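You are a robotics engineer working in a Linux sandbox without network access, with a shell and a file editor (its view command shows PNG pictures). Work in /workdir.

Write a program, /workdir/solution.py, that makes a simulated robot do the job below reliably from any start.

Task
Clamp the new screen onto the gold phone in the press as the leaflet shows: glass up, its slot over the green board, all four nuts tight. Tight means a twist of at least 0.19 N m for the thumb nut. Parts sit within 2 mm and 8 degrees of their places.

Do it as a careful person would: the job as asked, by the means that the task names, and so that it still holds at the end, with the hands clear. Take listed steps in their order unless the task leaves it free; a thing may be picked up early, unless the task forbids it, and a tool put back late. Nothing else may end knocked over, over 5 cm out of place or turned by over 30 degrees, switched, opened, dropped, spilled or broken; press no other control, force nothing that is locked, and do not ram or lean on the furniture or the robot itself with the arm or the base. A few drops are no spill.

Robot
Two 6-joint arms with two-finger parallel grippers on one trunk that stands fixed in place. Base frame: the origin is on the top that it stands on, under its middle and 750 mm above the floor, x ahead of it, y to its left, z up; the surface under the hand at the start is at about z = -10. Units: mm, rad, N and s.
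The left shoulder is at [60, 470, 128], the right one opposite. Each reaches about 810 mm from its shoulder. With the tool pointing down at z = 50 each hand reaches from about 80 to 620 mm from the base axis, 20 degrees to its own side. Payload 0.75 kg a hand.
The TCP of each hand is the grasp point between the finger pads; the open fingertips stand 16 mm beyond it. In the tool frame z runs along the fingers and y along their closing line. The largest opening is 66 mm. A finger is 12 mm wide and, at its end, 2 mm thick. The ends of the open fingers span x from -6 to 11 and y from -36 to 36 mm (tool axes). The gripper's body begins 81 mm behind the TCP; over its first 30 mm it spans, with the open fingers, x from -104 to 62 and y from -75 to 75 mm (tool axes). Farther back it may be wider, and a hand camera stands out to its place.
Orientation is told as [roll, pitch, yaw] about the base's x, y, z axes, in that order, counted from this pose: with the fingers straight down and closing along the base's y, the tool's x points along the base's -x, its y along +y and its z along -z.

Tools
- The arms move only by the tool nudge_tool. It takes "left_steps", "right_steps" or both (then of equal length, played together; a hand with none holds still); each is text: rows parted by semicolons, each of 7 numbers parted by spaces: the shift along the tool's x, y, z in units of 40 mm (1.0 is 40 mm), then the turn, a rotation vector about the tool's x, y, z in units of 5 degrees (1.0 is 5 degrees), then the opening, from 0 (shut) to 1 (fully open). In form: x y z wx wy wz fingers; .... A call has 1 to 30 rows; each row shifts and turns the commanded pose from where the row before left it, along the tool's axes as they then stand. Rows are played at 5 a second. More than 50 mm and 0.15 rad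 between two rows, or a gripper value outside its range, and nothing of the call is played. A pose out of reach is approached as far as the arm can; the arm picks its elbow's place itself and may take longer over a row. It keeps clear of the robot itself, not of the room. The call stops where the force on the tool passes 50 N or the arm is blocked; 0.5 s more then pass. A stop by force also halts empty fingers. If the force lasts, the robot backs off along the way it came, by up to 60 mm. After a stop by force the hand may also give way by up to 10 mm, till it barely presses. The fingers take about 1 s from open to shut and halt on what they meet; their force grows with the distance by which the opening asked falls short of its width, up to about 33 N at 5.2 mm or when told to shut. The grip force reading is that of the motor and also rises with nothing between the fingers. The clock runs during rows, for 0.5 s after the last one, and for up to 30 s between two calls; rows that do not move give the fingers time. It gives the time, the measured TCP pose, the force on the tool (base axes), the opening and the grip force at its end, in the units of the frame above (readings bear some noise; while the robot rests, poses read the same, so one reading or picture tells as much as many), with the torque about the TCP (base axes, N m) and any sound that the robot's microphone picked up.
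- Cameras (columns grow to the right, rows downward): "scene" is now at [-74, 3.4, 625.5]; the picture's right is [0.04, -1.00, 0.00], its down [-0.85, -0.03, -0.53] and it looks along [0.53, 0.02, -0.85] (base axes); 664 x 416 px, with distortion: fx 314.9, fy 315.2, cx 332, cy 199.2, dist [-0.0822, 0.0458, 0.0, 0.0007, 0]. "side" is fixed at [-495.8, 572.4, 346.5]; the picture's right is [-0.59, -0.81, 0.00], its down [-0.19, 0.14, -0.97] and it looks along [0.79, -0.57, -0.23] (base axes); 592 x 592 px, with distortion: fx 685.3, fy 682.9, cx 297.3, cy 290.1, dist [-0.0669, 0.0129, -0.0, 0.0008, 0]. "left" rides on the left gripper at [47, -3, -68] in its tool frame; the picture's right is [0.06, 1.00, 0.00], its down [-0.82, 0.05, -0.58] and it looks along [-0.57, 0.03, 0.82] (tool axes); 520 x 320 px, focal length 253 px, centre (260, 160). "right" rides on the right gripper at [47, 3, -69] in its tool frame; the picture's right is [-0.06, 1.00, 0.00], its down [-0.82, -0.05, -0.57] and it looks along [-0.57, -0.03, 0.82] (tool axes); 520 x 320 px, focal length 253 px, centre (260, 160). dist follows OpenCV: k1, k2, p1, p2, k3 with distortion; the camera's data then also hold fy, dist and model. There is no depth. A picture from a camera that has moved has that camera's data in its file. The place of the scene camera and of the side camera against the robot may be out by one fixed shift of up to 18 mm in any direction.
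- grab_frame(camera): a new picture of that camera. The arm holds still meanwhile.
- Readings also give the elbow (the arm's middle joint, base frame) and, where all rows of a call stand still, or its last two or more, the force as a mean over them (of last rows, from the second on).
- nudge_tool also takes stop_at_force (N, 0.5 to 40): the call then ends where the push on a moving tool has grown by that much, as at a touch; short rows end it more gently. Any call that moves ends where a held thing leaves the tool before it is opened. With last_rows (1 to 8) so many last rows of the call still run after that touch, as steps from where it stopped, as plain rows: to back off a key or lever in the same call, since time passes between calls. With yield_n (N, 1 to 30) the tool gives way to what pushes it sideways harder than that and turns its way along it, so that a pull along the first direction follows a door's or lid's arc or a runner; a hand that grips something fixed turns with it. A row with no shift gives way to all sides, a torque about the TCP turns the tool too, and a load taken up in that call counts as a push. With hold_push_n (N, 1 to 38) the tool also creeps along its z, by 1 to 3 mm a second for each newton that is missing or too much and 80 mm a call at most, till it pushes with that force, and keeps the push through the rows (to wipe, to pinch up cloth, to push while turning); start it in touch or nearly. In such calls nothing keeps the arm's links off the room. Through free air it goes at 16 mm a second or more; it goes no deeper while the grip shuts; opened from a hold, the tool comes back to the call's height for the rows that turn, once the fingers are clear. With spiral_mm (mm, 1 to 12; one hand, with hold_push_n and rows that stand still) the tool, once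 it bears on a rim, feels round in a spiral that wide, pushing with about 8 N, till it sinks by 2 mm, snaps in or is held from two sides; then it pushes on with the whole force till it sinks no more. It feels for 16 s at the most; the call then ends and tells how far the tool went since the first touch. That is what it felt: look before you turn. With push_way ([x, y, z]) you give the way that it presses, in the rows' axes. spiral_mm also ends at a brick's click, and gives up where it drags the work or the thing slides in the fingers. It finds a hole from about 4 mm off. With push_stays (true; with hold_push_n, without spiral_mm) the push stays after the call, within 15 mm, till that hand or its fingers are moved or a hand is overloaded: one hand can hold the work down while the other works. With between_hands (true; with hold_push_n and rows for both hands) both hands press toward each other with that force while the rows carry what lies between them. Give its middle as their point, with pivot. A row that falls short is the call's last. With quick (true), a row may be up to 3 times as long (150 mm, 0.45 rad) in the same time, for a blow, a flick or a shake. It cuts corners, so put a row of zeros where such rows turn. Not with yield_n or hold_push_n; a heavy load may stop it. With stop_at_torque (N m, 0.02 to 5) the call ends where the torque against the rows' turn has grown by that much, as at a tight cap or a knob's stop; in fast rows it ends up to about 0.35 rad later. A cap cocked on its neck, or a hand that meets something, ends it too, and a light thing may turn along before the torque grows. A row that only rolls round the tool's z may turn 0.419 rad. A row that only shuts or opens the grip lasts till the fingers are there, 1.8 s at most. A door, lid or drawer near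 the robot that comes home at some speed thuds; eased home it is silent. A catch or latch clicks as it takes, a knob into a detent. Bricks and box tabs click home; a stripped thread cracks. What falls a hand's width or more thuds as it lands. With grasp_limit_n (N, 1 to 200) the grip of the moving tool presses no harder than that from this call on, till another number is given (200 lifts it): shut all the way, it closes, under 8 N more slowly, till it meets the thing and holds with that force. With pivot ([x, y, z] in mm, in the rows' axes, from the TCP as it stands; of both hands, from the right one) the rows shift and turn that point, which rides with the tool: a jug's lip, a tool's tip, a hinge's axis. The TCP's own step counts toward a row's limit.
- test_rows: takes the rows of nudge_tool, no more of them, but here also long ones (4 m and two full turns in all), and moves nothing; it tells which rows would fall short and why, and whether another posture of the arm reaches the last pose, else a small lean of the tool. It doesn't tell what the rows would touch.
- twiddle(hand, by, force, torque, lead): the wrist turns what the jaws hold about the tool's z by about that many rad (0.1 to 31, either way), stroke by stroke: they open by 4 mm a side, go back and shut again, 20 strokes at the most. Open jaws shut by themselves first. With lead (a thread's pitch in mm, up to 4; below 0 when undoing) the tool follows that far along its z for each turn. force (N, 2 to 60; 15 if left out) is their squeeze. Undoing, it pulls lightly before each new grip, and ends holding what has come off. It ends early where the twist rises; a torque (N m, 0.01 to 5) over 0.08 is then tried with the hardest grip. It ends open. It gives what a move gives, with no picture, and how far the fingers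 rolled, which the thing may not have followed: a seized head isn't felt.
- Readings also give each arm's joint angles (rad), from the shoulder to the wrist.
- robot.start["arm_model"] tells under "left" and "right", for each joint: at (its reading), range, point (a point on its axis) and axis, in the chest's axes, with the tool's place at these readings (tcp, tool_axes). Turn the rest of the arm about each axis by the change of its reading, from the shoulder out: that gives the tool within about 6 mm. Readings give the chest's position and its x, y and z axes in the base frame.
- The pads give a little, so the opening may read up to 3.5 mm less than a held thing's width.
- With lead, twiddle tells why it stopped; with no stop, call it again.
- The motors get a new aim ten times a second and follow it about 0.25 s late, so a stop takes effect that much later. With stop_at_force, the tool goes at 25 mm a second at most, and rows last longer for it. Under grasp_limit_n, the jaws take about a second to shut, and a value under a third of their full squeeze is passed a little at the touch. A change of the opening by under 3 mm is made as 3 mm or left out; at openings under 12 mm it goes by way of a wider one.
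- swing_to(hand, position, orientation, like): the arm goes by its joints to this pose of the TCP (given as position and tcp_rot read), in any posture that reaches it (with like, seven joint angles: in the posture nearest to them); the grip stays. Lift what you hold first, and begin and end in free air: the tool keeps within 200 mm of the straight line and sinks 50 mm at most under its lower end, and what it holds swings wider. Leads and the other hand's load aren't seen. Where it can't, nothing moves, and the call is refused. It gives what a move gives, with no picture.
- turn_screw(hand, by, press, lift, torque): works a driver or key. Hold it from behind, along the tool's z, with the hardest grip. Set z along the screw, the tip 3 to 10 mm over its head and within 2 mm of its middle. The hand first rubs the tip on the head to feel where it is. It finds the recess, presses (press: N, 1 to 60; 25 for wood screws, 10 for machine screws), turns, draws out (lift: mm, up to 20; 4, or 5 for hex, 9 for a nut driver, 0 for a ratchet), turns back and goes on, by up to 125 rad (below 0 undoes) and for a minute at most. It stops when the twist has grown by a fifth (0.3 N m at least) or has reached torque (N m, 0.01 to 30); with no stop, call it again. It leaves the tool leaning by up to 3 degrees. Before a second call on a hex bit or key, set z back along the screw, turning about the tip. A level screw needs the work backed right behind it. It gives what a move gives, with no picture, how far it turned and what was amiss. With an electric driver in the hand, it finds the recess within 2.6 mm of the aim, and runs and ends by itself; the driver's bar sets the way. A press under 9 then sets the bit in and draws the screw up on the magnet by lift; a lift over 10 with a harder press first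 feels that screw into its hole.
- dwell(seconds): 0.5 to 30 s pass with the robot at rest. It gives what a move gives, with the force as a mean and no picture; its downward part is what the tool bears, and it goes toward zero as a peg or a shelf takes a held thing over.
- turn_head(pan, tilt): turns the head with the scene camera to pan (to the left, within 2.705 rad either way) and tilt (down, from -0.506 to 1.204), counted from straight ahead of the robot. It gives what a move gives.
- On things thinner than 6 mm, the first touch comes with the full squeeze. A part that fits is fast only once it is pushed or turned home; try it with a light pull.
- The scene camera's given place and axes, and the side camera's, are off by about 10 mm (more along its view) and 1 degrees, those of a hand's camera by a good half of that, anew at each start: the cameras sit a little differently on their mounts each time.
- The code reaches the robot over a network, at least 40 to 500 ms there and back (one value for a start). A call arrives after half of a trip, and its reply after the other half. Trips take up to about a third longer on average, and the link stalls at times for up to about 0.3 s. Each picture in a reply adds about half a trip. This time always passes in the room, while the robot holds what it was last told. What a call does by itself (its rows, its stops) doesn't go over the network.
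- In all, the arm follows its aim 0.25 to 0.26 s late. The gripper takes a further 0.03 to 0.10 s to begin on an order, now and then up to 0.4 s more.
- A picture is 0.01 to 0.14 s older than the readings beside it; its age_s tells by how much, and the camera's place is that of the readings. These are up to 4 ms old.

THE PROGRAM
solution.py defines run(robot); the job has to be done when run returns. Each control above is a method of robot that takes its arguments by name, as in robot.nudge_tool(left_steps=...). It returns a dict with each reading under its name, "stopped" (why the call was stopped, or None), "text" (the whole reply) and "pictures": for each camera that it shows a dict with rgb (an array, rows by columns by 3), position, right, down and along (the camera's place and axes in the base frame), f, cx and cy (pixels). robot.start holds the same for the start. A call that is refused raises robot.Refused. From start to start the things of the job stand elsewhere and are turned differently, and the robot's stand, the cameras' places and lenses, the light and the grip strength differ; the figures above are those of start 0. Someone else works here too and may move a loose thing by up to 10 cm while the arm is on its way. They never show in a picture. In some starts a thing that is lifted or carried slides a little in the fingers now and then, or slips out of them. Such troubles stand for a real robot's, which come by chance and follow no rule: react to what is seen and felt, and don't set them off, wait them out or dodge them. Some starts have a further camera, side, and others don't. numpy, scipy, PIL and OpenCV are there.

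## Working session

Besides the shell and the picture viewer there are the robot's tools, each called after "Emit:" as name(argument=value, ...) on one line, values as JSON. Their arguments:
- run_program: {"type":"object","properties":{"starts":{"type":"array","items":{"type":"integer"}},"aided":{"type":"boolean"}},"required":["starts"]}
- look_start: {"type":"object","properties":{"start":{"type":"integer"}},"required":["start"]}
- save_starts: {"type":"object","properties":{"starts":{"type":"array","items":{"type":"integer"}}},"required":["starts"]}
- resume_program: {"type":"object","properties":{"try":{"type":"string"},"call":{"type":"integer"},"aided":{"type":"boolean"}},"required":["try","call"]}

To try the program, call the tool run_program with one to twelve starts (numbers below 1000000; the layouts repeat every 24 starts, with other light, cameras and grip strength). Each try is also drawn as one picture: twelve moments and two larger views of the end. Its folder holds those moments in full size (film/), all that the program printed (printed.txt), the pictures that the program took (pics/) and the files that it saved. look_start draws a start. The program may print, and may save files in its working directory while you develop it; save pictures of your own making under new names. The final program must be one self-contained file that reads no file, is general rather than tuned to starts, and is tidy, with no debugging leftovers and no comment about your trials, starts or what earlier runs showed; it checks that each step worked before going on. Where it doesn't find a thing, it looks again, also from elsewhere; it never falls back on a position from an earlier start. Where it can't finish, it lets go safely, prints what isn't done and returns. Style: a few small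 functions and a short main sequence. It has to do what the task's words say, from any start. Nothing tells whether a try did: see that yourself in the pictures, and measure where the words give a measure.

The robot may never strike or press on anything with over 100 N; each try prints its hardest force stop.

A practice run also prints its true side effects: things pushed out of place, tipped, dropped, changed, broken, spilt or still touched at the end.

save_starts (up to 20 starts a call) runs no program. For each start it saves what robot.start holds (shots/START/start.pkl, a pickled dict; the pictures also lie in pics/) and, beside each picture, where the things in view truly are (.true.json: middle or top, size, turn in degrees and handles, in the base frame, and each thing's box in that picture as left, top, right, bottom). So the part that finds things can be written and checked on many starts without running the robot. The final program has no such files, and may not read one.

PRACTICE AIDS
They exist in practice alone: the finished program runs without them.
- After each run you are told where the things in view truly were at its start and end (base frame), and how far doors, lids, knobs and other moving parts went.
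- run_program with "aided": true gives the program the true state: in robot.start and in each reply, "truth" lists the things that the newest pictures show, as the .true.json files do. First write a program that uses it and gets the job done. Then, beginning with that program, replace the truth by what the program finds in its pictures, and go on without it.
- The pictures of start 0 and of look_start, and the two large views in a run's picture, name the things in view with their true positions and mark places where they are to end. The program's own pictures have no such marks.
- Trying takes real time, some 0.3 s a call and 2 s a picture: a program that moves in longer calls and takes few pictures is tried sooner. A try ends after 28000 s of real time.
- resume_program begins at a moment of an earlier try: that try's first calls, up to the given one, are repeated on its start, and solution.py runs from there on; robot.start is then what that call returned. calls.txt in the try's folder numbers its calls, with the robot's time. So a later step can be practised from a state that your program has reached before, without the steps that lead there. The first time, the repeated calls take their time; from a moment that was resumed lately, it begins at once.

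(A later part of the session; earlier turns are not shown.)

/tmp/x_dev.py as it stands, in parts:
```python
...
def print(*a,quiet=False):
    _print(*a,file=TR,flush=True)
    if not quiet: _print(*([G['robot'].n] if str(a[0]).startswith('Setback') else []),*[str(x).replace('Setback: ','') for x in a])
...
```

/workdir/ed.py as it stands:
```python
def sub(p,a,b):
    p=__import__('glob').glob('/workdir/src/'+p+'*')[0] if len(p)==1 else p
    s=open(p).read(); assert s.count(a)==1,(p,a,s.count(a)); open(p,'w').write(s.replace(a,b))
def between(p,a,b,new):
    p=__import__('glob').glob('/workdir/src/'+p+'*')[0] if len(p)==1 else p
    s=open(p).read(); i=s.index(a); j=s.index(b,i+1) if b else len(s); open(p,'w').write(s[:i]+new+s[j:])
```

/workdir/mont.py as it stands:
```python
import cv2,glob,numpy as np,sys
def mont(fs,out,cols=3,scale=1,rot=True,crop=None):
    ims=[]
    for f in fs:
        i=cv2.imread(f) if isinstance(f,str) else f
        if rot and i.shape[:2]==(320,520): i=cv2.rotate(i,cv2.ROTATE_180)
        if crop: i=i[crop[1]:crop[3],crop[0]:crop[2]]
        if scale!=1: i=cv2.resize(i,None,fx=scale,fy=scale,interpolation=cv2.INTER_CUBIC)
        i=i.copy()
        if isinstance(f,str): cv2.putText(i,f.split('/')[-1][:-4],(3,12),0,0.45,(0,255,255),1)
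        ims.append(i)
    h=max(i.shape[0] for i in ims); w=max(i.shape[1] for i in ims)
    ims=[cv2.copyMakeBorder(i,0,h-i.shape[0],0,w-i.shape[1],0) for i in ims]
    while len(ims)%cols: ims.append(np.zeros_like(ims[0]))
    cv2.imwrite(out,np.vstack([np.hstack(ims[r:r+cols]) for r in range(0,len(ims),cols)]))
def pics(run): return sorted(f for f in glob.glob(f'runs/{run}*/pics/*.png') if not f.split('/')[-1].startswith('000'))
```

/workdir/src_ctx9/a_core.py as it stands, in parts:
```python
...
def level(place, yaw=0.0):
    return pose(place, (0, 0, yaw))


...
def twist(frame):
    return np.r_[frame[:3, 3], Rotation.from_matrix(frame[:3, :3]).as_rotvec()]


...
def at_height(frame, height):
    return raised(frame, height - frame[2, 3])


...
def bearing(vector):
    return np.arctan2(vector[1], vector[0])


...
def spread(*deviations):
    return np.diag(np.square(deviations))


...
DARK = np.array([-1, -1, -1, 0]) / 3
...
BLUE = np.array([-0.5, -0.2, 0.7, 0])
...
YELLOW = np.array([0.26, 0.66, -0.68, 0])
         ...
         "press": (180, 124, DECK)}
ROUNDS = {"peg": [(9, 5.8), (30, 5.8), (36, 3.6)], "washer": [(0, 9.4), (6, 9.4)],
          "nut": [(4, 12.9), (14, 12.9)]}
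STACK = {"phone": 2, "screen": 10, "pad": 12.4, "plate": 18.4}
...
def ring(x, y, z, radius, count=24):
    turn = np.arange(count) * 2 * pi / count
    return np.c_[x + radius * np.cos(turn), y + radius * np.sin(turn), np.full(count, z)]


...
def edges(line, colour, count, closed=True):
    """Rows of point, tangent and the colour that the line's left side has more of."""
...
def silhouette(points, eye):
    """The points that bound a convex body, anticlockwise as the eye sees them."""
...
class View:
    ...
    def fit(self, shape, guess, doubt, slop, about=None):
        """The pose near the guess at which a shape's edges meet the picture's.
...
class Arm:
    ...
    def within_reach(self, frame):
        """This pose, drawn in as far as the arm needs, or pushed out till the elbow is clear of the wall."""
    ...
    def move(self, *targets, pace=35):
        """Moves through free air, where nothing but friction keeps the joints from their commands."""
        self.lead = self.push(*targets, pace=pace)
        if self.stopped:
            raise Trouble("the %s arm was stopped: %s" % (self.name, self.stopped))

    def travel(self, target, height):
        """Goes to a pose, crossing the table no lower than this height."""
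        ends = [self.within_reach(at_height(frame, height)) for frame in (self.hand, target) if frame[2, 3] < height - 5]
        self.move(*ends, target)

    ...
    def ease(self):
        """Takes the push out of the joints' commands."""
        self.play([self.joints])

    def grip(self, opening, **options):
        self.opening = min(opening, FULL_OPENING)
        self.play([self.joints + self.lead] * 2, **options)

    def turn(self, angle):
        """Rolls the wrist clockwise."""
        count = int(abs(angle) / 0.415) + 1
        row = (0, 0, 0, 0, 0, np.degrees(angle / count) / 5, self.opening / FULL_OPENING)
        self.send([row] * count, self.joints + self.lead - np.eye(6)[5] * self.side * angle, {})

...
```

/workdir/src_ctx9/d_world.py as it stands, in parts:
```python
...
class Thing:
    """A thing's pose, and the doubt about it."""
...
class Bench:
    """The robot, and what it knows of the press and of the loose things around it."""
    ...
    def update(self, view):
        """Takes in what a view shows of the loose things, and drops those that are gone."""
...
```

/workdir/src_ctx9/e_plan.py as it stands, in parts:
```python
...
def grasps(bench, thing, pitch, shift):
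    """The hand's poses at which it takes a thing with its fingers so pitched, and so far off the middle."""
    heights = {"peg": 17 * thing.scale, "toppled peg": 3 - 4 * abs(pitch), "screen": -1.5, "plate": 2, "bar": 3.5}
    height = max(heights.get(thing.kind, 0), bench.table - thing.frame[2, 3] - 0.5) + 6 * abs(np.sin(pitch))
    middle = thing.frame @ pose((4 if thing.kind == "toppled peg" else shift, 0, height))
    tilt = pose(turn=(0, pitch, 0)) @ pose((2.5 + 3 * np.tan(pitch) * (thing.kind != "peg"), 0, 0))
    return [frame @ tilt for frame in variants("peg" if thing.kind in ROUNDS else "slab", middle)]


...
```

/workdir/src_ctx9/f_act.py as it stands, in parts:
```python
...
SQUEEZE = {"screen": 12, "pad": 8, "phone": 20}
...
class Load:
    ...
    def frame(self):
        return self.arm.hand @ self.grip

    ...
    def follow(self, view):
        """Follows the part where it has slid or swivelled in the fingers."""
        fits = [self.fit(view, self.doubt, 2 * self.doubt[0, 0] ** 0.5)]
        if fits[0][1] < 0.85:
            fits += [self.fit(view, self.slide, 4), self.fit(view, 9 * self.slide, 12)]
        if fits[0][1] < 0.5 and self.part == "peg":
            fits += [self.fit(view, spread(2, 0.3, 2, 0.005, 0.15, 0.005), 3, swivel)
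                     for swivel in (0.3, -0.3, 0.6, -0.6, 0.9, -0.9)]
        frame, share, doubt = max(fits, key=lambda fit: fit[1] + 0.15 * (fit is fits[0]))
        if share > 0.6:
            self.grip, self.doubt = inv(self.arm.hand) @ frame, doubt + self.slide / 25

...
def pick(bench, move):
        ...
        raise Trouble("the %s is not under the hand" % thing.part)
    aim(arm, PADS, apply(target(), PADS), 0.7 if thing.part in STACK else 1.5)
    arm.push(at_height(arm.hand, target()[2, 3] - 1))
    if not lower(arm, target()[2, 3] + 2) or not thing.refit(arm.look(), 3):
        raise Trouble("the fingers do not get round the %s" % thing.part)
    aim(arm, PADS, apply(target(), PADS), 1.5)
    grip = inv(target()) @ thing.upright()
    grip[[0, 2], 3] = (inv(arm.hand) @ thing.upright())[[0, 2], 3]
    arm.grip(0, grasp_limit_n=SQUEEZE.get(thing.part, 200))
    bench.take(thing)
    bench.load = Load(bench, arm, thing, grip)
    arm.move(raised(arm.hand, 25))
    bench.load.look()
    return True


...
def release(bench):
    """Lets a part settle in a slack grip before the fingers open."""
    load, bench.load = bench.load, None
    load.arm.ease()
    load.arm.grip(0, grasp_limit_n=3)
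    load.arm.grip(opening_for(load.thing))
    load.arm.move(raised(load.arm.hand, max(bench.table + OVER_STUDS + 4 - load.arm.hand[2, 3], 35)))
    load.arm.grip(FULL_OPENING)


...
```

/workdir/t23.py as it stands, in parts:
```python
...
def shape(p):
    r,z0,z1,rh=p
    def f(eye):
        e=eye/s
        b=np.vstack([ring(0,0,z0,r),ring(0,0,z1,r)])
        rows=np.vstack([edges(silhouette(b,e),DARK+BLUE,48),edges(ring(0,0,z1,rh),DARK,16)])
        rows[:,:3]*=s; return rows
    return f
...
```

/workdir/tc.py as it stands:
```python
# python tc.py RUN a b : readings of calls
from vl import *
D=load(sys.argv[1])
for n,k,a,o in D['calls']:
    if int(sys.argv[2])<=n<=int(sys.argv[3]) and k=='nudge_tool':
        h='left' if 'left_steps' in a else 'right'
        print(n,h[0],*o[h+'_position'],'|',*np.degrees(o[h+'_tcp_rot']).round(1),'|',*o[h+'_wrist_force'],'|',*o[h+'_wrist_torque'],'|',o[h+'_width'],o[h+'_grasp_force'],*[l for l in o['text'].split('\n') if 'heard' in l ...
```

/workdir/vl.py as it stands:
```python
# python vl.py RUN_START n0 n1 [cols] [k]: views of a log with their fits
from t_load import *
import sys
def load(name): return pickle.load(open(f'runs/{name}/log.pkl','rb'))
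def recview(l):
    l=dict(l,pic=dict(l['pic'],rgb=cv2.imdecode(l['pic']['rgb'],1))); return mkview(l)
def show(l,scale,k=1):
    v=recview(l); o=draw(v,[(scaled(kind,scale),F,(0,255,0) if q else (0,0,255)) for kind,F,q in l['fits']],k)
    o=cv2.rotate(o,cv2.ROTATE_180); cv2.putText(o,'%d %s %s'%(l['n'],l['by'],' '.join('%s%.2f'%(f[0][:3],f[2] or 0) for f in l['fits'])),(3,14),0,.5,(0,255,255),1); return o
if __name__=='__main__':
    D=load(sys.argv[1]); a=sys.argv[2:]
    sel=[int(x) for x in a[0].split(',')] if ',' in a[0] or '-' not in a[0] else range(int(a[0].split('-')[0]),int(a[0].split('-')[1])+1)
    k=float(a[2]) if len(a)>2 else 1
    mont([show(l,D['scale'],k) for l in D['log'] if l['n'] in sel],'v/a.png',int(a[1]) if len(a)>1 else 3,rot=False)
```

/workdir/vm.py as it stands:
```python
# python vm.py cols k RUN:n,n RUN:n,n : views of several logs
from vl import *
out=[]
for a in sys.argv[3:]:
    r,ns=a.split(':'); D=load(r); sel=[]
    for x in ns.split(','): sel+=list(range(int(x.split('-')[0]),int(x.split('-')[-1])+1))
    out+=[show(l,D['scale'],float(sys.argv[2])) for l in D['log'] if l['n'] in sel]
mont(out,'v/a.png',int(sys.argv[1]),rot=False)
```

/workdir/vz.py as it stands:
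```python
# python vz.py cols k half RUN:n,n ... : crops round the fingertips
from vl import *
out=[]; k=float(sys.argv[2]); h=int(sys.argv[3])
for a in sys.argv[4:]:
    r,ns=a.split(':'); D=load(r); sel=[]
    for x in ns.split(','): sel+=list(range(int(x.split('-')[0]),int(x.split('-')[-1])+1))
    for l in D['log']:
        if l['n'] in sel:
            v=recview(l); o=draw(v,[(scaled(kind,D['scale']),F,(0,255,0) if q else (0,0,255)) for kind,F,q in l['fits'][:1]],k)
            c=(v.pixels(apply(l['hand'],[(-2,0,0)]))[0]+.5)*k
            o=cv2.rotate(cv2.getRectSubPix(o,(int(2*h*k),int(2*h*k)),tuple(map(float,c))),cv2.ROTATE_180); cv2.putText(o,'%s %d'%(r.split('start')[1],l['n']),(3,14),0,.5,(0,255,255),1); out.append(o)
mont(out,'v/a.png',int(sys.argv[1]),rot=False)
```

View /workdir/v/a.png

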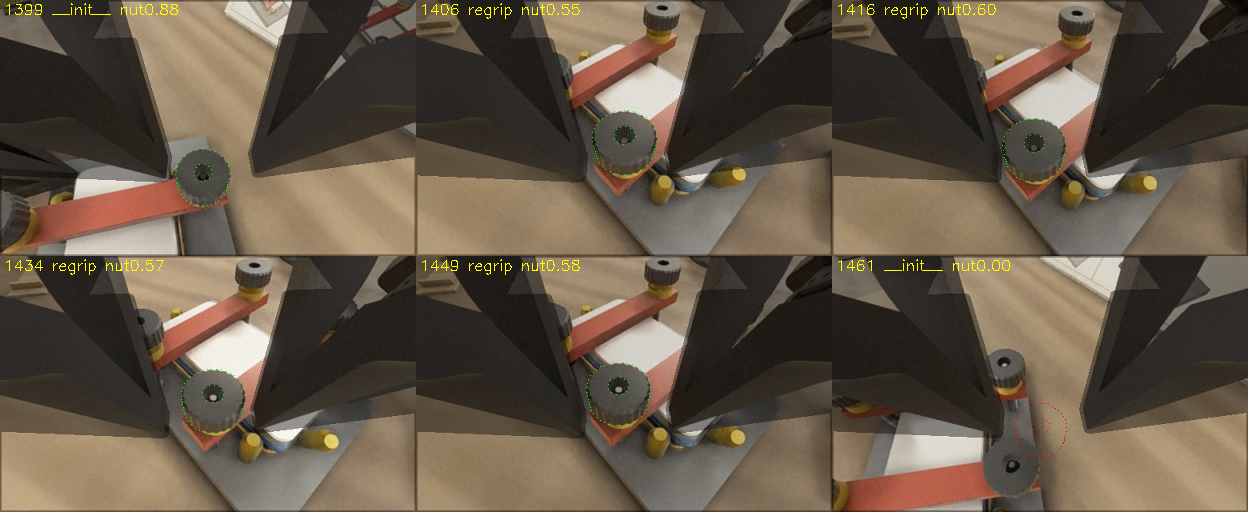

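```bash
cd /workdir && ./tt 042_start32 936 988 | cut -c1-100; echo; ./tt 042_start30 512 524 | cut -c1-100; grep -n "washer is not" runs/042_start28/printed.txt
```

```text
 936 HOLD left [325.2 44.8 13.3] [0.4 0.7 0.6] 14.2 t 1640 1497.4
 937 move z110.0 [ 3.4 -1.9 -5.8 -1. 0.1 -0.5] F [ -7.9 -10.4 -1.4]
 938 move z86.1 [ 1.2 -0.2 -1.1 0. 0.1 0.3] F [5.7 8.2 1.1]
 939 refit nut 0.75 [ 0.4 0.4 -1.2 -0. 0. -2.9] z62.9
 940 move z55.2 [-1.2 -0.6 -0.8 -0.3 0.3 0.1] F [ 1.8 -0.6 3.3]
 942 grip 38.9 0.1
 943 turn -2.69 roll -2.67 T -0.1 w 38.9 z54.3 [324.8 -53.7]
 944 turn 0.10 roll -2.59 T 0.14 w 38.9 z54.5 [324.8 -53. ]
 945 refit nut 0.62 [-0.5 -0.1 0.9 0. -0.1 0.8] z63.7
 947 trim [-1.8 0.3] moved [-1.9 0.3]
 948 grip 21.2 6.1
 949 turn 4.72 roll 2.12 T 0.09 w 21.2 z53.5 [322.7 -53.8]
 950 grip 38.2 0.0
 951 turn -4.82 roll -2.67 T -0.13 w 38.2 z53.8 [322.4 -53.8]
 952 turn 0.10 roll -2.59 T 0.11 w 38.2 z54.3 [323.1 -53.6]
 953 refit nut 0.62 [-0.6 -0.8 0.2 0.1 -0.1 0.1] z63.0
 955 trim [-0.9 0.2] moved [-1.5 -0.2]
 956 grip 22.0 10.0
 957 turn 4.72 roll 2.12 T 0.12 w 22.0 z54.2 [322.4 -53.8]
 958 grip 38.9 0.1
 959 turn -4.82 roll -2.67 T -0.08 w 38.9 z54.2 [323.1 -52.7]
 960 turn 0.10 roll -2.59 T 0.08 w 38.9 z54.2 [322.6 -53.1]
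 961 refit nut 0.65 [-0.3 0.2 0.1 0.1 -0.2 -0.2] z62.1
 962 grip 22.0 9.7
 963 turn 4.72 roll 2.12 T 0.13 w 21.6 z53.2 [321.9 -53.1]
 964 grip 38.9 0.1
 965 turn -4.82 roll -2.67 T -0.06 w 38.9 z54.2 [321.7 -52.9]
 966 turn 0.10 roll -2.59 T 0.07 w 38.9 z54.2 [321.6 -53.1]
 967 refit nut 0.60 [ 0.2 -0.3 0.1 0.1 -0.2 0.1] z61.2
 968 grip 22.0 9.8
 969 turn 4.72 roll 2.12 T 0.13 w 22.0 z53.0 [322.1 -53.7]
 970 grip 38.9 0.1
 971 turn -4.82 roll -2.68 T -0.12 w 38.9 z54.0 [321.7 -54.1]
 972 turn 0.10 roll -2.59 T 0.06 w 38.9 z53.8 [322.4 -52.8]
 973 refit nut 0.72 [ 0.2 -0. 0.4 0.1 -0.1 -0. ] z60.7
 975 trim [-0.2 -0.9] moved [-0.5 -1.8]
 976 grip 22.0 9.7
 977 turn 4.72 roll 2.12 T 0.06 w 22.0 z52.3 [321.6 -54.5]
 978 grip 37.4 0.1
 979 move z55.2 [-0.2 -0.1 -2.8 0. -0. -0. ] F [ -4.7 -6.7 -14.2]
 981 turn -4.82 roll -2.68 T -0.12 w 38.2 z54.7 [319.6 -53.3]
 982 turn 0.10 roll -2.60 T 0.08 w 38.2 z54.7 [320.5 -53. ]
 983 refit nut 0.00 [ 0. 0. 0. 0. 0. -0.] z59.8
 985 trim [ 1.9 -0.7] moved [ 1.9 -1. ]
 986 grip 20.2 7.6
 !! stopped 987 row 6 (right hand): the held thing left the tool; the commanded pose is now the
 987 turn 4.72 roll -0.66 T 0.04 w 0.0 z55.4 [334.3 -63.8]
 TROUBLE 987 check_grip
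Setback: the fingers lost a nut.
 988 grip 11.9 0.0

 512 refit pad 1.00 [-1.8 0.5 -0. -0. 0. 2.1] z-0.0
 512 refit pad 0.60 [ 3.6 2.6 0.5 0. -0. -2.7] z0.5
 512 refit pad 0.66 [-0.5 2.2 0.4 0. -0. 2.1] z0.4
 513 grip 66.0 0.1
 514 move z45.0 [ 1.4 -1.5 2.5 -0.3 -0.6 -0.4] F [ 0.9 -1.2 4.1]
 515 move z11.7 [ 0.5 1.6 -0.3 0.2 0. 0.4] F [-0.6 -1.5 1.6]
 516 refit pad 1.00 [-0.1 0.5 -0.1 0.1 -0. -0. ] z-0.1
 518 trim [-0.6 -1.2] moved [-1.3 -1.4]
 519 pick z-1.1 [ 1.3 -0.5 1.9 -0. -0.2 -0. ] F [ 1.3 -2. 4. ]
 520 refit pad 1.00 [ 0.1 0.2 -0.1 -0. 0. 0. ] z-0.2
 521 grip 63.3 6.2
 522 move z25.5 [ 0.6 0.1 1.3 -0.1 -0.2 -0.1] F [-3.1 0.2 -4.3]
 TROUBLE 523 look
Setback: the pad is not in the hand.
3:841 the washer is not in the hand.
4:905 the washer is not in the hand.
```

```bash
cd /workdir && rm -f v/a.png && python vm.py 3 0.8 042_start32:967,973,983 042_start42:1870-1887; ./tt 042_start42 1860 1888 | cut -c1-100; ./tt 042_start28 828 841 | cut -c1-100;  ./tt 042_start28 895 905 | cut -c1-100
```

```text
 1861 trim [-1.2 0.2] moved [-0.3 0.4]
 1862 grip 22.4 5.7
 1863 turn 4.82 roll -2.21 T 0.11 w 22.4 z56.7 [260.7 22.3]
 1864 grip 39.5 0.0
 1865 turn -4.91 roll 2.67 T -0.09 w 39.5 z56.9 [260.5 22. ]
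 1866 turn 0.10 roll 2.59 T 0.12 w 39.5 z57.0 [260.6 21.5]
 1867 refit nut 0.62 [ 0.3 0.1 0.5 -0. 0. -0.8] z63.6
 1869 trim [1. 1.1] moved [0.6 0.2]
 1870 grip 22.4 8.1
 1871 turn 4.82 roll -2.22 T 0.13 w 22.4 z55.9 [260.8 22.4]
 1872 grip 39.5 0.0
 1873 turn -4.92 roll 2.67 T -0.1 w 39.5 z55.9 [261.2 23.4]
 1874 turn 0.10 roll 2.59 T 0.09 w 39.5 z56.0 [261.5 22.6]
 1875 refit nut 0.62 [ 0.3 1.5 0.5 -0.1 -0. 0.1] z63.1
 1877 trim [0.1 1.4] moved [0.6 0.4]
 1878 grip 22.8 9.9
 1879 turn 4.82 roll -2.21 T 0.1 w 22.4 z54.9 [262.5 24.4]
 1880 grip 38.8 0.0
 1881 turn -4.92 roll 2.67 T -0.13 w 39.5 z55.0 [262.1 25. ]
 1882 turn 0.10 roll 2.60 T 0.15 w 39.5 z54.8 [261.7 25.7]
 1883 refit nut 0.00 [ 0. 0. 0. 0. -0. 0.] z62.2
 1885 trim [ 0.3 -1.5] moved [ 1.1 -2.3]
 1886 grip 22.0 8.5
 !! stopped 1887 row 7 (left hand): the held thing left the tool; the commanded pose is now the 
 1887 turn 4.82 roll 0.06 T -0.02 w 0.4 z55.3 [256.9 28.3]
 TROUBLE 1887 check_grip
Setback: the fingers lost a nut.
 1888 grip 12.2 0.0
 828 washer [91. 14.] q1.00 right (0.45, 0) cost 4.3 
 829 move z110.0 [ 2.4 0.4 -1.1 -0.3 -0.6 -0.2] F [ -3.3 -17.4 -2.3]
 830 refit tray 1.00 [ 1.1 -2.3 -0.2 -0. 0. -1.3] z-0.2
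 830 refit tray 0.00 [0. 0. 0. 0. 0. 0.] z0.0
 830 refit tray 0.00 [0. 0. 0. 0. 0. 0.] z0.0
 831 grip 32.9 0.1
 832 move z45.0 [-1.5 0.2 -1.6 -0.1 0.1 0.1] F [1.2 2.7 3.6]
 833 move z13.1 [-1.1 2.3 0.8 0.1 0.1 0.2] F [0.1 2.4 4.3]
 834 refit washer 1.00 [-0.1 0.1 2.6 0. 0. -0.4] z3.5
 836 trim [ 0.9 -2.2] moved [ 0.6 -2.4]
 837 pick z3.4 [-0.1 -1. 2. 0. -0. -0.1] F [-0.9 2. 2.9]
 838 refit washer 1.00 [ 0.1 -0.1 0.7 0. 0. -0.1] z4.1
 839 grip 0.0 22.7
 840 move z29.5 [-0.4 -2.5 1.1 0.1 -0.1 0.1] F [-0.1 -0.8 -4.7]
 TROUBLE 841 look
Setback: the washer is not in the hand.
 895 grip 32.6 0.0
 896 move z45.0 [ 1.1 -1.5 -1.7 -0.2 -0.1 -0.2] F [0.2 1.7 3.8]
 897 move z13.1 [ 0.2 1.9 1. 0.1 0.1 -0.2] F [1.1 0.5 2.6]
 898 refit washer 0.94 [ 0.3 0. 2.8 0. 0. -0.4] z3.6
 900 trim [-0.1 -1.9] moved [-0.4 -2.4]
 901 pick z3.5 [ 0.5 0.6 1.9 0.2 -0.1 -0.1] F [0.9 2.1 3.7]
 902 refit washer 0.94 [ 0. -0. 0.5 0. -0. 0.5] z4.1
 903 grip 0.0 23.5
 904 move z31.1 [-0.6 0.1 0.9 0.1 0.2 0.1] F [ 0.5 -1.7 -5.1]
 TROUBLE 905 look
Setback: the washer is not in the hand.
```

View /workdir/v/a.png

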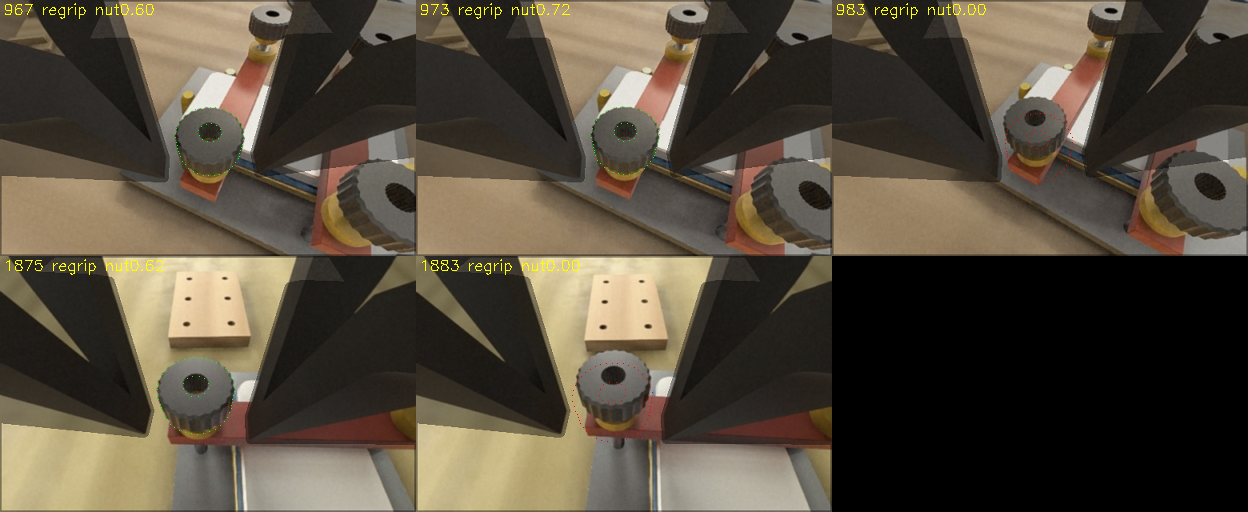

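```bash
cd /workdir && for s in 25 28 30 31 32 33 34 35 42 46; do awk '/ pick z/{f=1;next} f&&/refit washer/{printf "%s ", $NF} {f=0}' runs/042_start$s/trace.txt; echo -n " | "; awk '/ pick z/{f=1;next} f&&/refit nut/{printf "%s ", $NF} {f=0}' runs/042_start$s/trace.txt; echo -n " | "; awk '/ pick z/{f=1;next} f&&/refit (bar|pad|plate|phone)/{printf "%s ", $NF} {f=0}' runs/042_start$s/trace.txt; echo; done; ./tt 042_start28 955 972 | cut -c1-100; rm -f v/a.png; python vz.py 4 3 55 042_start28:834,838,898,902
```

```text
z4.1 z2.4 z2.1  | z1.6 z2.0  | z0.4 z0.1 z-0.0 z0.2 z-0.3 z-1.7 z-0.3 z-1.5 
z3.1 z3.3 z3.4 z4.1 z4.1 z0.9  | z0.9 z1.3 z2.0 z1.6  | z1.0 z0.3 z-0.3 z0.4 z-0.1 z-1.5 
z1.3 z-0.3 z-0.5 z-0.4  | z0.4 z2.0 z2.3 z1.3  | z0.8 z-0.2 z-0.3 z-0.1 z-0.2 z-0.2 z-0.1 z-0.4 z-1.3 z-0.6 z-0.7 
z2.9 z1.6 z1.8 z-1.9  | z0.1 z2.8 z2.3 z1.8  | z-1.7 z-0.2 z0.7 z-0.7 z-1.0 
z3.3 z1.8 z1.8 z2.3  | z2.4 z1.0 z0.7  | z0.0 z-1.0 z21.0 z-2.6 z-2.7 z-1.2 z-0.3 
z2.9 z4.0 z2.6 z2.3  | z0.9 z0.9 z0.4 z1.3  | z-0.7 z-1.3 z-1.4 z-1.6 z-2.1 
z5.0 z5.0 z4.2 z3.7  | z1.2 z2.0 z1.7 z-0.1  | z0.0 z-0.6 z-2.6 z-0.6 z-1.9 
z0.7 z1.7 z2.0  | z1.8 z1.0 z1.6 z2.1  | z0.5 z0.2 z0.2 z0.3 z0.2 z0.3 z0.1 z0.1 z-0.9 z-0.9 
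z2.8 z0.8 z1.4 z2.2  | z0.6 z-0.1 z1.0 z1.1  | z-0.1 z-2.1 z-2.2 z-3.6 z-1.2 z-1.3 z-0.5 z-1.1 
z1.6 z2.4 z3.2 z2.1  | z1.3 z1.6 z1.2 z1.6  | z0.5 z-1.4 z-0.5 z-2.0 z-1.2 
 955 refit nut 0.00 [0. 0. 0. 0. 0. 0.] z0.0
 955 refit nut 0.00 [0. 0. 0. 0. 0. 0.] z0.0
 955 refit nut 0.00 [0. 0. 0. 0. 0. 0.] z0.0
 956 grip 34.0 0.0
 957 move z45.0 [-0.1 -1.1 1.8 -0.1 0.1 -0.1] F [ 0.6 -1.8 2.7]
 958 move z12.7 [ 0.1 0.4 -1.4 0. -0.2 -0.2] F [ 0.9 -2. 2.7]
 959 refit washer 0.89 [ 0.6 -0.3 0. 0. -0. 0. ] z0.4
 960 pick z3.1 [-0. -0. 2.3 0. -0. -0.1] F [ 1.3 -0.8 6.2]
 961 refit washer 0.89 [ 0.5 -0.1 0.5 0.1 -0.1 0.4] z0.9
 962 grip 18.1 29.8
 963 move z30.4 [-0.9 1.6 0.3 0.4 0.2 0.2] F [ 0.4 1.1 -4.7]
 964 load 0.95 [-2.7 -0.1 -2.7] pitch 33.6
 966 move z113.8 [-0.1 -2.3 -1.7 0.2 0.4 -0.4] F [0.6 2.4 2.3]
 967 load 0.95 [-2.8 -0.1 -2.7] pitch 33.5
 967 refit press 0.74 [ 1.3 -1. -1.1 -0. 0. 0.4] z-0.1
 968 move z96.9 [-1.7 -0.5 -0. -0.1 0.3 0. ] F [ 0.3 -3.4 3.7]
 969 move z82.9 [-1. -0. 0.2 -0.2 -0.1 -0.3] F [ 0.9 -3. 3.3]
 970 load 0.92 [-2.8 -0.1 -2.7] pitch 33.6
 970 refit press 0.73 [-1.1 0. 0.3 0.2 -0.1 -0.2] z0.1
 972 trim [-0.3 0.5] moved [-0.3 1.6]
```

View /workdir/v/a.png

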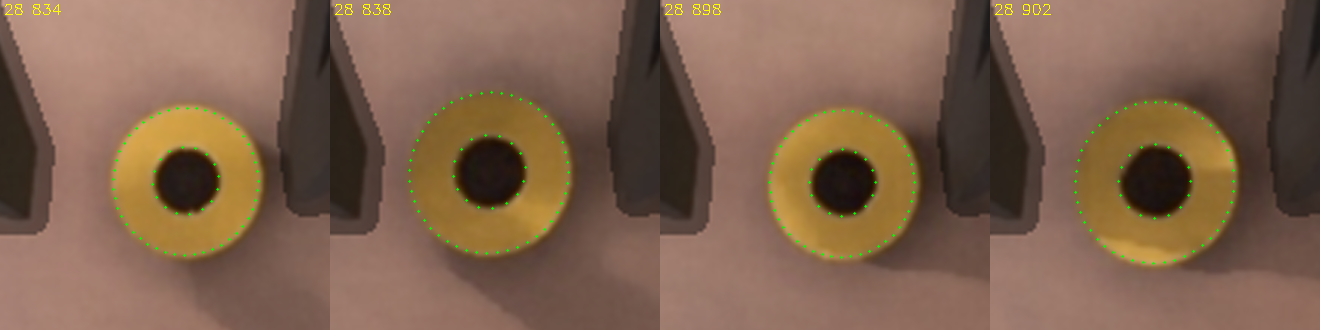

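```bash
cd /workdir && cat t_load.py | head -20; cat > t58.py <<'E'
# refit washer / nut model on close pick views
from vl import *
import itertools
recs={'washer':[],'nut':[]}
for s in (25,28,30,31,32,33,34,35,42,46):
    D=load('042_start%d'%s); tab=D['states'][0]['rest']['table']
    for l in D['log']:
        if l['by']=='pick' and len(l['fits'])==1 and l['fits'][0][0] in recs and l['fits'][0][2] and l['hand'][2,3]-tab<9:
            recs[l['fits'][0][0]].append((recview(l),l['fits'][0][1],D['scale'],tab,l['hand']))
def test(kind,shape):
    out=[]
    for v,F,s,tab,H in recs[kind]:
        sh=lambda eye:shape(eye/s)*np.r_[[s]*3,np.ones(7)]
        F0=level(F[:3,3],bearing(H[:,0]))
        G,q,_=v.fit(sh,F0,spread(4,4,10,.002,.002,.01),3)
        G2,q2,_=v.fit(sh,G,spread(4,4,10,.002,.1,.01),2)
        out.append((G[2,3]-tab,q,np.degrees(twist(inv(G)@G2)[4]),(inv(F0)@G)[0,3]))
    o=np.array(out); return 'z %.1f sd %.1f share %.3f min %.2f pitch %.1f sd %.1f dx %.1f'%(o[:,0].mean(),o[:,0].std(),o[:,1].mean(),o[:,1].min(),o[:,2].mean(),o[:,2].std(),o[:,3].mean())
def cyl(*zr): return np.vstack([ring(0,0,z,r) for z,r in zr])
if __name__=='__main__':
  print(len(recs['washer']),len(recs['nut']))
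  for r,lo,h in itertools.product((9.4,9.7,9.9),(0,1,2),(4.3,4.5)):
    print('washer',r,lo,h,test('washer',lambda eye:np.vstack([edges(silhouette(cyl((lo,r),(6,r)),eye),YELLOW,48),edges(ring(0,0,6,h),DARK,16)])))
  for r,lo,h in itertools.product((12.9,13.15),(3,4,5),(4.1,4.3)):
    print('nut',r,lo,h,test('nut',lambda eye:np.vstack([edges(silhouette(cyl((lo,r),(14,r)),eye),DARK+BLUE,48),edges(ring(0,0,14,h),DARK,12)])))
E
python t58.py
```

```text
import glob
exec(''.join(open(f).read() for f in sorted(glob.glob('/workdir/src/*.py'))))
import pickle,time
from mont import mont
np.set_printoptions(suppress=True,precision=2,linewidth=170)
def draw(view,items,k=2,crop=None):
    o=cv2.resize(np.uint8(np.clip((view.image[...,:3]-12)/255,0,1)**.75*255*(.6+.4*view.free[...,None]))[...,::-1],None,fx=k,fy=k,interpolation=cv2.INTER_CUBIC)
    for it in items:
        shape,T=it[:2]; col=it[2] if len(it)>2 else (0,255,0)
        for p in view.pixels(apply(T,shape(apply(inv(T),view.eye))[:,:3])):
            if abs(p).max()<5000: cv2.circle(o,(int((p[0]+.5)*k),int((p[1]+.5)*k)),1 if k>2 else 0,col,-1)
    return o
import json
def loadpic(f):
    j=json.load(open(f[:-4]+'.json')); j['rgb']=cv2.imread(f)[...,::-1]; return j
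def mkview(l):
    return View(l['pic'],l['hand']@l['mount'],[apply(l['hand'],p) for p in finger_bodies(l['width'])])
def rect(v,F,w,h,k=3,grid=20):
    X,Y=np.meshgrid(np.arange(-w,w,1/k),np.arange(h,-h,-1/k))
    im=np.uint8(np.clip(v.read(v.image[...,:3].copy(),v.pixels(apply(F,np.stack([X,Y,0*X],-1))))-12,0,255))[...,::-1].copy()
42 40
washer 9.4 0 4.3 z 1.2 sd 1.6 share 0.908 min 0.70 pitch 0.2 sd 1.1 dx 0.5
washer 9.4 0 4.5 z 1.7 sd 1.5 share 0.898 min 0.69 pitch 1.0 sd 1.0 dx 0.2
washer 9.4 1 4.3 z 2.0 sd 1.7 share 0.845 min 0.58 pitch 0.2 sd 1.3 dx -0.3
washer 9.4 1 4.5 z 2.2 sd 1.6 share 0.827 min 0.56 pitch 0.4 sd 1.9 dx -0.4
washer 9.4 2 4.3 z 2.3 sd 2.0 share 0.777 min 0.41 pitch -0.9 sd 2.9 dx -0.6
washer 9.4 2 4.5 z 2.3 sd 1.8 share 0.773 min 0.45 pitch -0.7 sd 3.4 dx -0.6
washer 9.7 0 4.3 z -1.1 sd 1.7 share 0.878 min 0.72 pitch -0.4 sd 1.0 dx 1.9
washer 9.7 0 4.5 z -0.8 sd 1.6 share 0.901 min 0.75 pitch 0.6 sd 1.0 dx 1.7
washer 9.7 1 4.3 z -0.2 sd 1.9 share 0.811 min 0.58 pitch -0.4 sd 1.1 dx 1.0
washer 9.7 1 4.5 z -0.1 sd 1.7 share 0.834 min 0.50 pitch 0.2 sd 1.7 dx 1.0
washer 9.7 2 4.3 z 0.1 sd 2.3 share 0.760 min 0.45 pitch -1.3 sd 2.7 dx 0.7
washer 9.7 2 4.5 z -0.1 sd 1.9 share 0.786 min 0.42 pitch -0.9 sd 3.3 dx 1.0
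washer 9.9 0 4.3 z -2.7 sd 1.7 share 0.837 min 0.70 pitch -0.9 sd 1.0 dx 2.9
washer 9.9 0 4.5 z -2.4 sd 1.8 share 0.897 min 0.73 pitch 0.1 sd 1.1 dx 2.7
washer 9.9 1 4.3 z -1.7 sd 2.0 share 0.779 min 0.59 pitch -0.9 sd 1.1 dx 1.9
washer 9.9 1 4.5 z -1.6 sd 2.0 share 0.820 min 0.48 pitch -0.1 sd 1.5 dx 1.9
washer 9.9 2 4.3 z -1.4 sd 2.3 share 0.740 min 0.42 pitch -1.7 sd 2.6 dx 1.7
washer 9.9 2 4.5 z -1.6 sd 2.1 share 0.779 min 0.41 pitch -1.0 sd 3.1 dx 1.9
nut 12.9 3 4.1 z 0.3 sd 0.7 share 0.632 min 0.52 pitch 3.7 sd 1.9 dx 1.4
nut 12.9 3 4.3 z 0.5 sd 0.7 share 0.667 min 0.48 pitch 3.3 sd 1.0 dx 1.3
nut 12.9 4 4.1 z 1.3 sd 0.8 share 0.660 min 0.55 pitch 3.6 sd 1.2 dx 0.1
nut 12.9 4 4.3 z 1.4 sd 0.8 share 0.663 min 0.55 pitch 3.9 sd 1.1 dx 0.1
nut 12.9 5 4.1 z 1.9 sd 0.8 share 0.699 min 0.53 pitch 2.9 sd 1.6 dx -0.8
nut 12.9 5 4.3 z 1.9 sd 0.8 share 0.690 min 0.50 pitch 3.4 sd 1.9 dx -0.7
nut 13.15 3 4.1 z -0.7 sd 0.7 share 0.628 min 0.53 pitch 3.6 sd 2.0 dx 2.2
nut 13.15 3 4.3 z -0.5 sd 0.7 share 0.657 min 0.48 pitch 3.5 sd 1.1 dx 2.1
nut 13.15 4 4.1 z 0.3 sd 0.9 share 0.678 min 0.47 pitch 3.2 sd 1.3 dx 0.9
nut 13.15 4 4.3 z 0.3 sd 0.9 share 0.675 min 0.53 pitch 3.9 sd 1.1 dx 0.9
nut 13.15 5 4.1 z 0.9 sd 0.9 share 0.702 min 0.52 pitch 2.3 sd 1.8 dx 0.1
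nut 13.15 5 4.3 z 0.8 sd 0.9 share 0.695 min 0.50 pitch 3.0 sd 2.1 dx 0.1
```

```bash
cd /workdir && cat > t59.py <<'E'
from t58 import *
for r,lo,hi in itertools.product((13.1,13.3),(3,4),(12.4,13,13.5)):
    print('nut',r,lo,hi,test('nut',lambda eye:np.vstack([edges(silhouette(cyl((lo,r),(hi,r)),eye),DARK+BLUE,48),edges(ring(0,0,14,4.25),DARK,12)])))
for r,lo in itertools.product((9.5,9.6),(-.5,0)):
    print('washer',r,lo,test('washer',lambda eye:np.vstack([edges(silhouette(cyl((lo,r),(6,r)),eye),YELLOW,48),edges(ring(0,0,6,4.35),DARK,16)])))
E
python t59.py
```

```text
nut 13.1 3 12.4 z 2.2 sd 0.8 share 0.776 min 0.62 pitch -1.3 sd 0.9 dx 0.4
nut 13.1 3 13 z 1.1 sd 0.7 share 0.758 min 0.60 pitch 0.2 sd 0.9 dx 1.0
nut 13.1 3 13.5 z 0.4 sd 0.7 share 0.724 min 0.60 pitch 1.9 sd 1.0 dx 1.5
nut 13.1 4 12.4 z 2.7 sd 0.7 share 0.809 min 0.63 pitch -1.1 sd 1.0 dx -0.3
nut 13.1 4 13 z 1.9 sd 0.8 share 0.837 min 0.58 pitch 0.8 sd 1.1 dx 0.0
nut 13.1 4 13.5 z 1.3 sd 0.9 share 0.779 min 0.53 pitch 2.4 sd 1.1 dx 0.3
nut 13.3 3 12.4 z 1.2 sd 0.9 share 0.787 min 0.58 pitch -1.1 sd 0.8 dx 1.1
nut 13.3 3 13 z 0.2 sd 0.8 share 0.775 min 0.58 pitch 0.5 sd 1.0 dx 1.7
nut 13.3 3 13.5 z -0.5 sd 0.8 share 0.715 min 0.54 pitch 2.1 sd 1.1 dx 2.2
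nut 13.3 4 12.4 z 1.7 sd 0.8 share 0.813 min 0.58 pitch -0.9 sd 1.2 dx 0.4
nut 13.3 4 13 z 1.0 sd 0.9 share 0.831 min 0.61 pitch 1.0 sd 1.3 dx 0.8
nut 13.3 4 13.5 z 0.4 sd 1.0 share 0.774 min 0.50 pitch 2.4 sd 1.2 dx 1.0
washer 9.5 -0.5 z -0.0 sd 1.7 share 0.917 min 0.75 pitch -0.0 sd 1.2 dx 1.5
washer 9.5 0 z 0.5 sd 1.6 share 0.904 min 0.77 pitch 0.3 sd 1.1 dx 0.9
washer 9.6 -0.5 z -0.8 sd 1.7 share 0.914 min 0.75 pitch -0.2 sd 1.1 dx 2.0
washer 9.6 0 z -0.3 sd 1.6 share 0.901 min 0.75 pitch 0.1 sd 1.0 dx 1.4
```

```bash
cd /workdir && cat > p9.py <<'E'
from ed import *
sub('a','''"washer": [(0, 9.4), (6, 9.4)],
          "nut": [(4, 12.9), (14, 12.9)]}''','''"washer": [(0, 9.55), (6, 9.55)],
          "nut": [(3.8, 13.3), (12.8, 13.3), (14, 11.5)]}''')
sub('a','''    def turn(self, angle):''','''    def shut(self, force):
        """Closes the fingers, and waits till they stand still."""
        for _ in range(4):
            before = self.width
            self.grip(0, grasp_limit_n=force)
            if before - self.width < 1 or force > 15:
                break

    def turn(self, angle):''')
sub('e','''"screen": -1.5, "plate": 2, "bar": 3.5}''','''"screen": -1.5, "plate": 2,
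               "bar": 3.5, "washer": -1}''')
sub('f','''    load.arm.ease()
''','')
sub('f','''    arm.grip(0, grasp_limit_n=SQUEEZE.get(thing.part, 200))''','''    arm.shut(SQUEEZE.get(thing.part, 200))''')
sub('f','''        if share > 0.6:
            self.grip''','''        if share > (0.85 if self.part == "peg" and frame is not fits[0][0] else 0.6):
            self.grip''')
sub('a','''        ends = [self.within_reach(at_height(frame, height)) for frame in (self.hand, target) if frame[2, 3] < height - 5]
        self.move(*ends, target)''','''        low = [frame for frame in (self.hand, target) if frame[2, 3] < height - 5]
        self.move(*(self.within_reach(at_height(frame, height)) for frame in low), target)''')
E
python p9.py; python tc.py 042_start30 519 526 | cut -c1-200; python tc.py 042_start35 1 1 >/dev/null; for s in 25 28 29 30 31 32 33 34 35 42 46; do awk '/^step/{p=$3} / pick z/{f=1} f&&/ grip /{if(p=="pad"||p=="screen"||p=="phone") printf "%s %s/%s  ", p,$3,$4; f=0}' runs/042_start$s/trace.txt; echo; done
cat > t60.py <<'E'
from vl import *
for s in (28,30,32,33,34,42):
    D=load('042_start%d'%s); out=[]; P=None
    for l in D['log']:
        if l['by']!='__init__' or l['n']<500: continue
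        S=[x for x in D['states'] if x['n']<=l['n']][-1]
        b=Bench.__new__(Bench); vars(b).update(S['rest'])
        P=S['press'] if P is None else P; P0=out and P0 or bearing(P[:,0])
        t=Thing('press',b.scale,P); t.shape=b.assembly; v=recview(l)
        F,q,_=v.fit(t.shape,t.frame,spread(6,6,1,.003,.003,.1),12)
        if q>.4: P=F
        out.append('%d:%.0f'%(q*100,np.degrees(bearing(F[:,0])-P0)))
    print(s,' '.join(out))
E
python t60.py
```

```text
519 r 309.3 -539.9 14.6 | 1.1 1.1 55.6 | 1.3 -2.0 4.0 | 0.11 0.09 0.02 | 66.0 0.0 5rows
521 r 308.9 -539.7 14.4 | 1.2 1.1 55.6 | 1.1 0.4 9.9 | 0.04 0.14 0.0 | 63.3 6.2 2rows 8
522 r 309.3 -539.7 40.7 | 1.0 1.1 55.4 | -3.1 0.2 -4.3 | -0.01 -0.1 0.09 | 44.1 0.0 5rows
524 r 284.0 -298.8 120.4 | -2.0 1.4 13.6 | -4.4 -6.1 -1.8 | 0.09 -0.09 0.07 | 0.0 6.1 30rows
525 r 273.3 -187.8 118.5 | -2.5 -0.1 -4.8 | -4.1 -7.2 -1.7 | 0.14 -0.01 0.06 | 0.0 5.5 15rows
526 r 275.1 -179.9 31.4 | -1.6 0.1 -4.7 | 3.1 0.6 2.1 | -0.17 0.0 0.02 | 0.0 5.7 8rows
phone 61.3/19.5  screen 61.0/10.5  pad 65.3/7.4  pad 65.6/9.6  pad 59.9/6.9  pad 63.5/8.5  
phone 61.0/17.2  screen 60.7/11.8  pad 59.6/5.9  pad 59.6/6.4  
phone 54.9/19.2  screen 54.7/10.1  screen 56.4/9.3  pad 54.3/6.3  
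phone 55.2/18.9  screen 54.9/10.2  pad 63.3/6.2  pad 62.4/6.0  pad 63.3/7.8  pad 62.7/6.2  pad 61.5/7.4  pad 63.3/6.1  pad 54.6/6.1  
phone 60.6/19.0  screen 60.0/10.1  pad 59.2/7.9  
phone 55.1/18.1  screen 54.7/9.9  pad 54.4/9.4  
phone 63.1/17.6  screen 62.5/10.8  pad 61.7/5.8  
phone 55.7/19.2  screen 55.2/9.6  pad 54.7/8.0  
phone 56.7/19.1  screen 56.5/9.7  pad 60.9/5.5  pad 60.5/7.1  pad 58.6/5.0  pad 63.0/5.7  pad 64.9/7.5  pad 56.1/9.5  
phone 56.2/18.4  screen 55.9/10.0  pad 61.2/7.1  pad 55.1/8.7  
phone 62.6/18.8  screen 62.2/9.9  pad 61.3/8.3  pad 61.3/8.5  
28 88:-0 81:-1 89:-1 88:-2 86:-2 92:-1 90:-1 80:-1 83:-2 91:-3 90:-3 95:-3 89:-3
30 85:-0 86:-0 88:-0 85:-2 88:-2 83:-2 84:-3 70:-3 80:-4 86:-3 73:-6 76:-6 79:-6 76:-5 80:-6 73:-6 68:-6
32 86:0 86:-3 92:-2 89:-1 83:-0 85:-1 89:-15 76:-14 83:-14 80:-20 79:-25 90:-25 86:-27 74:-26
33 86:1 81:0 74:-0 81:-0 81:-0 74:-0 87:0 85:0 79:0 83:-0 74:-0 81:-1
34 78:-0 89:1 87:1 84:1 86:1 91:-0 87:-5 88:-6 80:-6 81:-5 81:-4 83:-4 85:-9
42 78:0 64:2 93:3 85:3 78:4 80:4 71:3 76:3 85:3 89:4 90:1 75:0 90:0
```

```bash
cd /workdir && cat > t61.py <<'E'
from vl import *
D=load(sys.argv[1])
for n,k,a,o in D['calls']:
    if str(n) in sys.argv[2].split(',') and 'left_position' in o:
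        print(n,*[' | %s p%s F%s T%s w%s'%(h[0],np.array(o[h+'_position']),np.array(o[h+'_wrist_force']),o[h+'_wrist_torque'][2],o[h+'_width']) for h in('left','right')])
E
python t61.py 042_start32 1083,1141,1200,1215,1230,1240,1244,1246,1247,1248,1249,1250,1251,1396,1455,1456,1457; ./tt 042_start32 1201 1250 | grep -v swivel | cut -c1-100
```

```text
1083  | l p[305.2 404.5 204.2] F[ 6.  -1.3  3.4] T0.1 w0.4  | r p[ 333.3 -104.7   26.8] F[-3.3 -1.6 11.9] T-0.23 w0.0
1141  | l p[322.9   6.1  66.3] F[ 1.8 -2.9 -0.4] T0.07 w36.4  | r p[ 333.8 -104.7   26.7] F[-2.3 -0.6 13.3] T-0.14 w0.0
1200  | l p[233.3  11.4  64.1] F[-0.4 -1.1 -1.3] T0.05 w36.4  | r p[ 333.9 -104.7   26.7] F[-2.8 -1.5 12.5] T-0.15 w0.0
1215  | l p[234.5  13.1  65.9] F[ 0.8  0.7 -0.4] T0.11 w22.7  | r p[ 333.9 -104.7   26.7] F[-1.7 -0.2 13.2] T-0.15 w0.0
1230  | l p[233.4  12.3  64.2] F[-3.6  8.8 -0.3] T0.08 w23.0  | r p[ 334.  -104.6   26.7] F[-2.7 -1.9 12.1] T-0.15 w0.0
1240  | l p[234.5  13.9  64.7] F[-3.5  6.7 -0.4] T0.12 w23.0  | r p[ 334.1 -104.5   26.7] F[-3.2 -1.4 14.5] T-0.15 w0.0
1244  | l p[232.2  10.8  64.2] F[-2.9  6.   0.2] T0.22 w23.0  | r p[ 334.2 -104.5   26.7] F[-3.2 -1.4 14.7] T-0.12 w0.0
1246  | l p[231.   11.5  64.1] F[-2.4  2.4  0. ] T0.36 w23.0  | r p[ 334.3 -104.4   26.7] F[-2.2 -1.5 13.2] T-0.14 w0.0
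1247  | l p[230.9  11.7  64.1] F[ 1.7 -4.1  3. ] T0.32 w23.0  | r p[ 334.3 -104.3   26.7] F[-2.4 -1.5 14.6] T-0.18 w0.0
1248  | l p[230.7  12.1  64. ] F[ 0.  -1.3  2.8] T0.25 w23.0  | r p[ 334.4 -104.3   26.7] F[-2.9 -1.3 13.9] T-0.17 w0.0
1249  | l p[241.5  14.3  64. ] F[ 4.8 -5.6  0.1] T0.73 w23.0  | r p[ 334.5 -104.2   26.7] F[-2.  -1.6 12.7] T-0.12 w0.0
1250  | l p[231.3  10.6  64. ] F[ 2.2 -6.  -0.8] T0.12 w36.0  | r p[ 334.5 -104.2   26.7] F[-1.9 -0.6 13.6] T-0.17 w0.0
1251  | l p[229.9  12.  120.6] F[-0.4  0.7 -4.3] T-0.02 w36.0  | r p[ 334.5 -104.2   26.7] F[-1.8 -0.5 14.6] T-0.14 w0.0
1396  | l p[238.5  54.1  20.6] F[ 0.1  2.4 13.5] T-0.1 w0.0  | r p[ 302.2 -390.   205. ] F[5.6 1.5 2.8] T0.06 w37.1
1455  | l p[238.7  54.   20.7] F[-0.4  2.6 13.1] T-0.08 w0.0  | r p[322.4  -8.4  69.5] F[-0.1 -2.1 -1.9] T0.17 w23.0
1456  | l p[238.7  54.   20.6] F[-0.4  2.3 13.6] T-0.09 w0.0  | r p[320.   -9.7  69.6] F[ -4.4 -10.    0.1] T0.67 w23.0
1457  | l p[238.7  54.   20.6] F[-0.1  2.3 13.1] T-0.08 w0.0  | r p[322.   -6.4  74.3] F[-4.1 -7.3 -2.2] T0.02 w36.7
 1201 move z110.0 [-0.1 -1. -0.7 -0.3 -0.1 0.4] F [-0.8 1.5 -4.8]
step 20 nuts call 1201 t 3350
 1201 HOLD right [312.3 -87.1 12.4] [-0. -0.8 0.6] 11.9 t 3350 1959.6
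 1202 move z110.0 [ 0.6 -0.2 3.1 -0.3 0.3 0.4] F [-2.3 6.8 -1.9]
 1203 move z80.7 [ 0.4 0.3 -2.1 0.2 -0.3 -0. ] F [ 0.7 -2.7 3.5]
 1204 refit nut 0.80 [ 0.4 -0.4 -1.5 0. 0. 3. ] z57.2
 1205 move z55.2 [-0.2 -0.4 -0.1 0.1 0. -0. ] F [ 1.5 -2.3 3.1]
 1207 grip 39.2 0.0
 1208 turn -2.70 roll 2.67 T -0.09 w 39.2 z55.2 [228.8 13.8]
 1209 turn 0.10 roll 2.60 T 0.09 w 39.2 z55.1 [228.7 14.7]
 1210 refit nut 0.68 [-0.5 0.4 1.1 -0.1 -0. 0.2] z58.3
 1212 trim [-0.1 3. ] moved [-0.8 2.5]
 1213 grip 22.7 32.9
 1221 grip 38.9 0.0
 1222 turn -4.95 roll 2.68 T -0.14 w 38.9 z53.5 [226. 17.]
 1223 turn 0.10 roll 2.60 T 0.09 w 38.9 z53.5 [225.7 16.7]
 1224 refit nut 0.77 [ 0.1 0.6 -0.2 -0.2 -0. -2.1] z58.1
 1226 trim [3. 1.7] moved [3.1 0.2]
 1227 grip 23.0 32.8
 1232 grip 38.9 0.0
 1233 turn -2.70 roll 2.67 T -0.09 w 38.9 z53.4 [229.6 15.2]
 1234 turn 0.10 roll 2.59 T 0.08 w 38.9 z53.4 [229.5 15.4]
 1235 refit nut 0.77 [ 0.4 -0.1 -0.4 -0.2 0. -1.2] z57.7
 1237 trim [-0.4 2.9] moved [-0.9 2.5]
 1238 grip 23.0 32.6
 1249 TIGHT 12.225
 1250 grip 36.0 0.2
```

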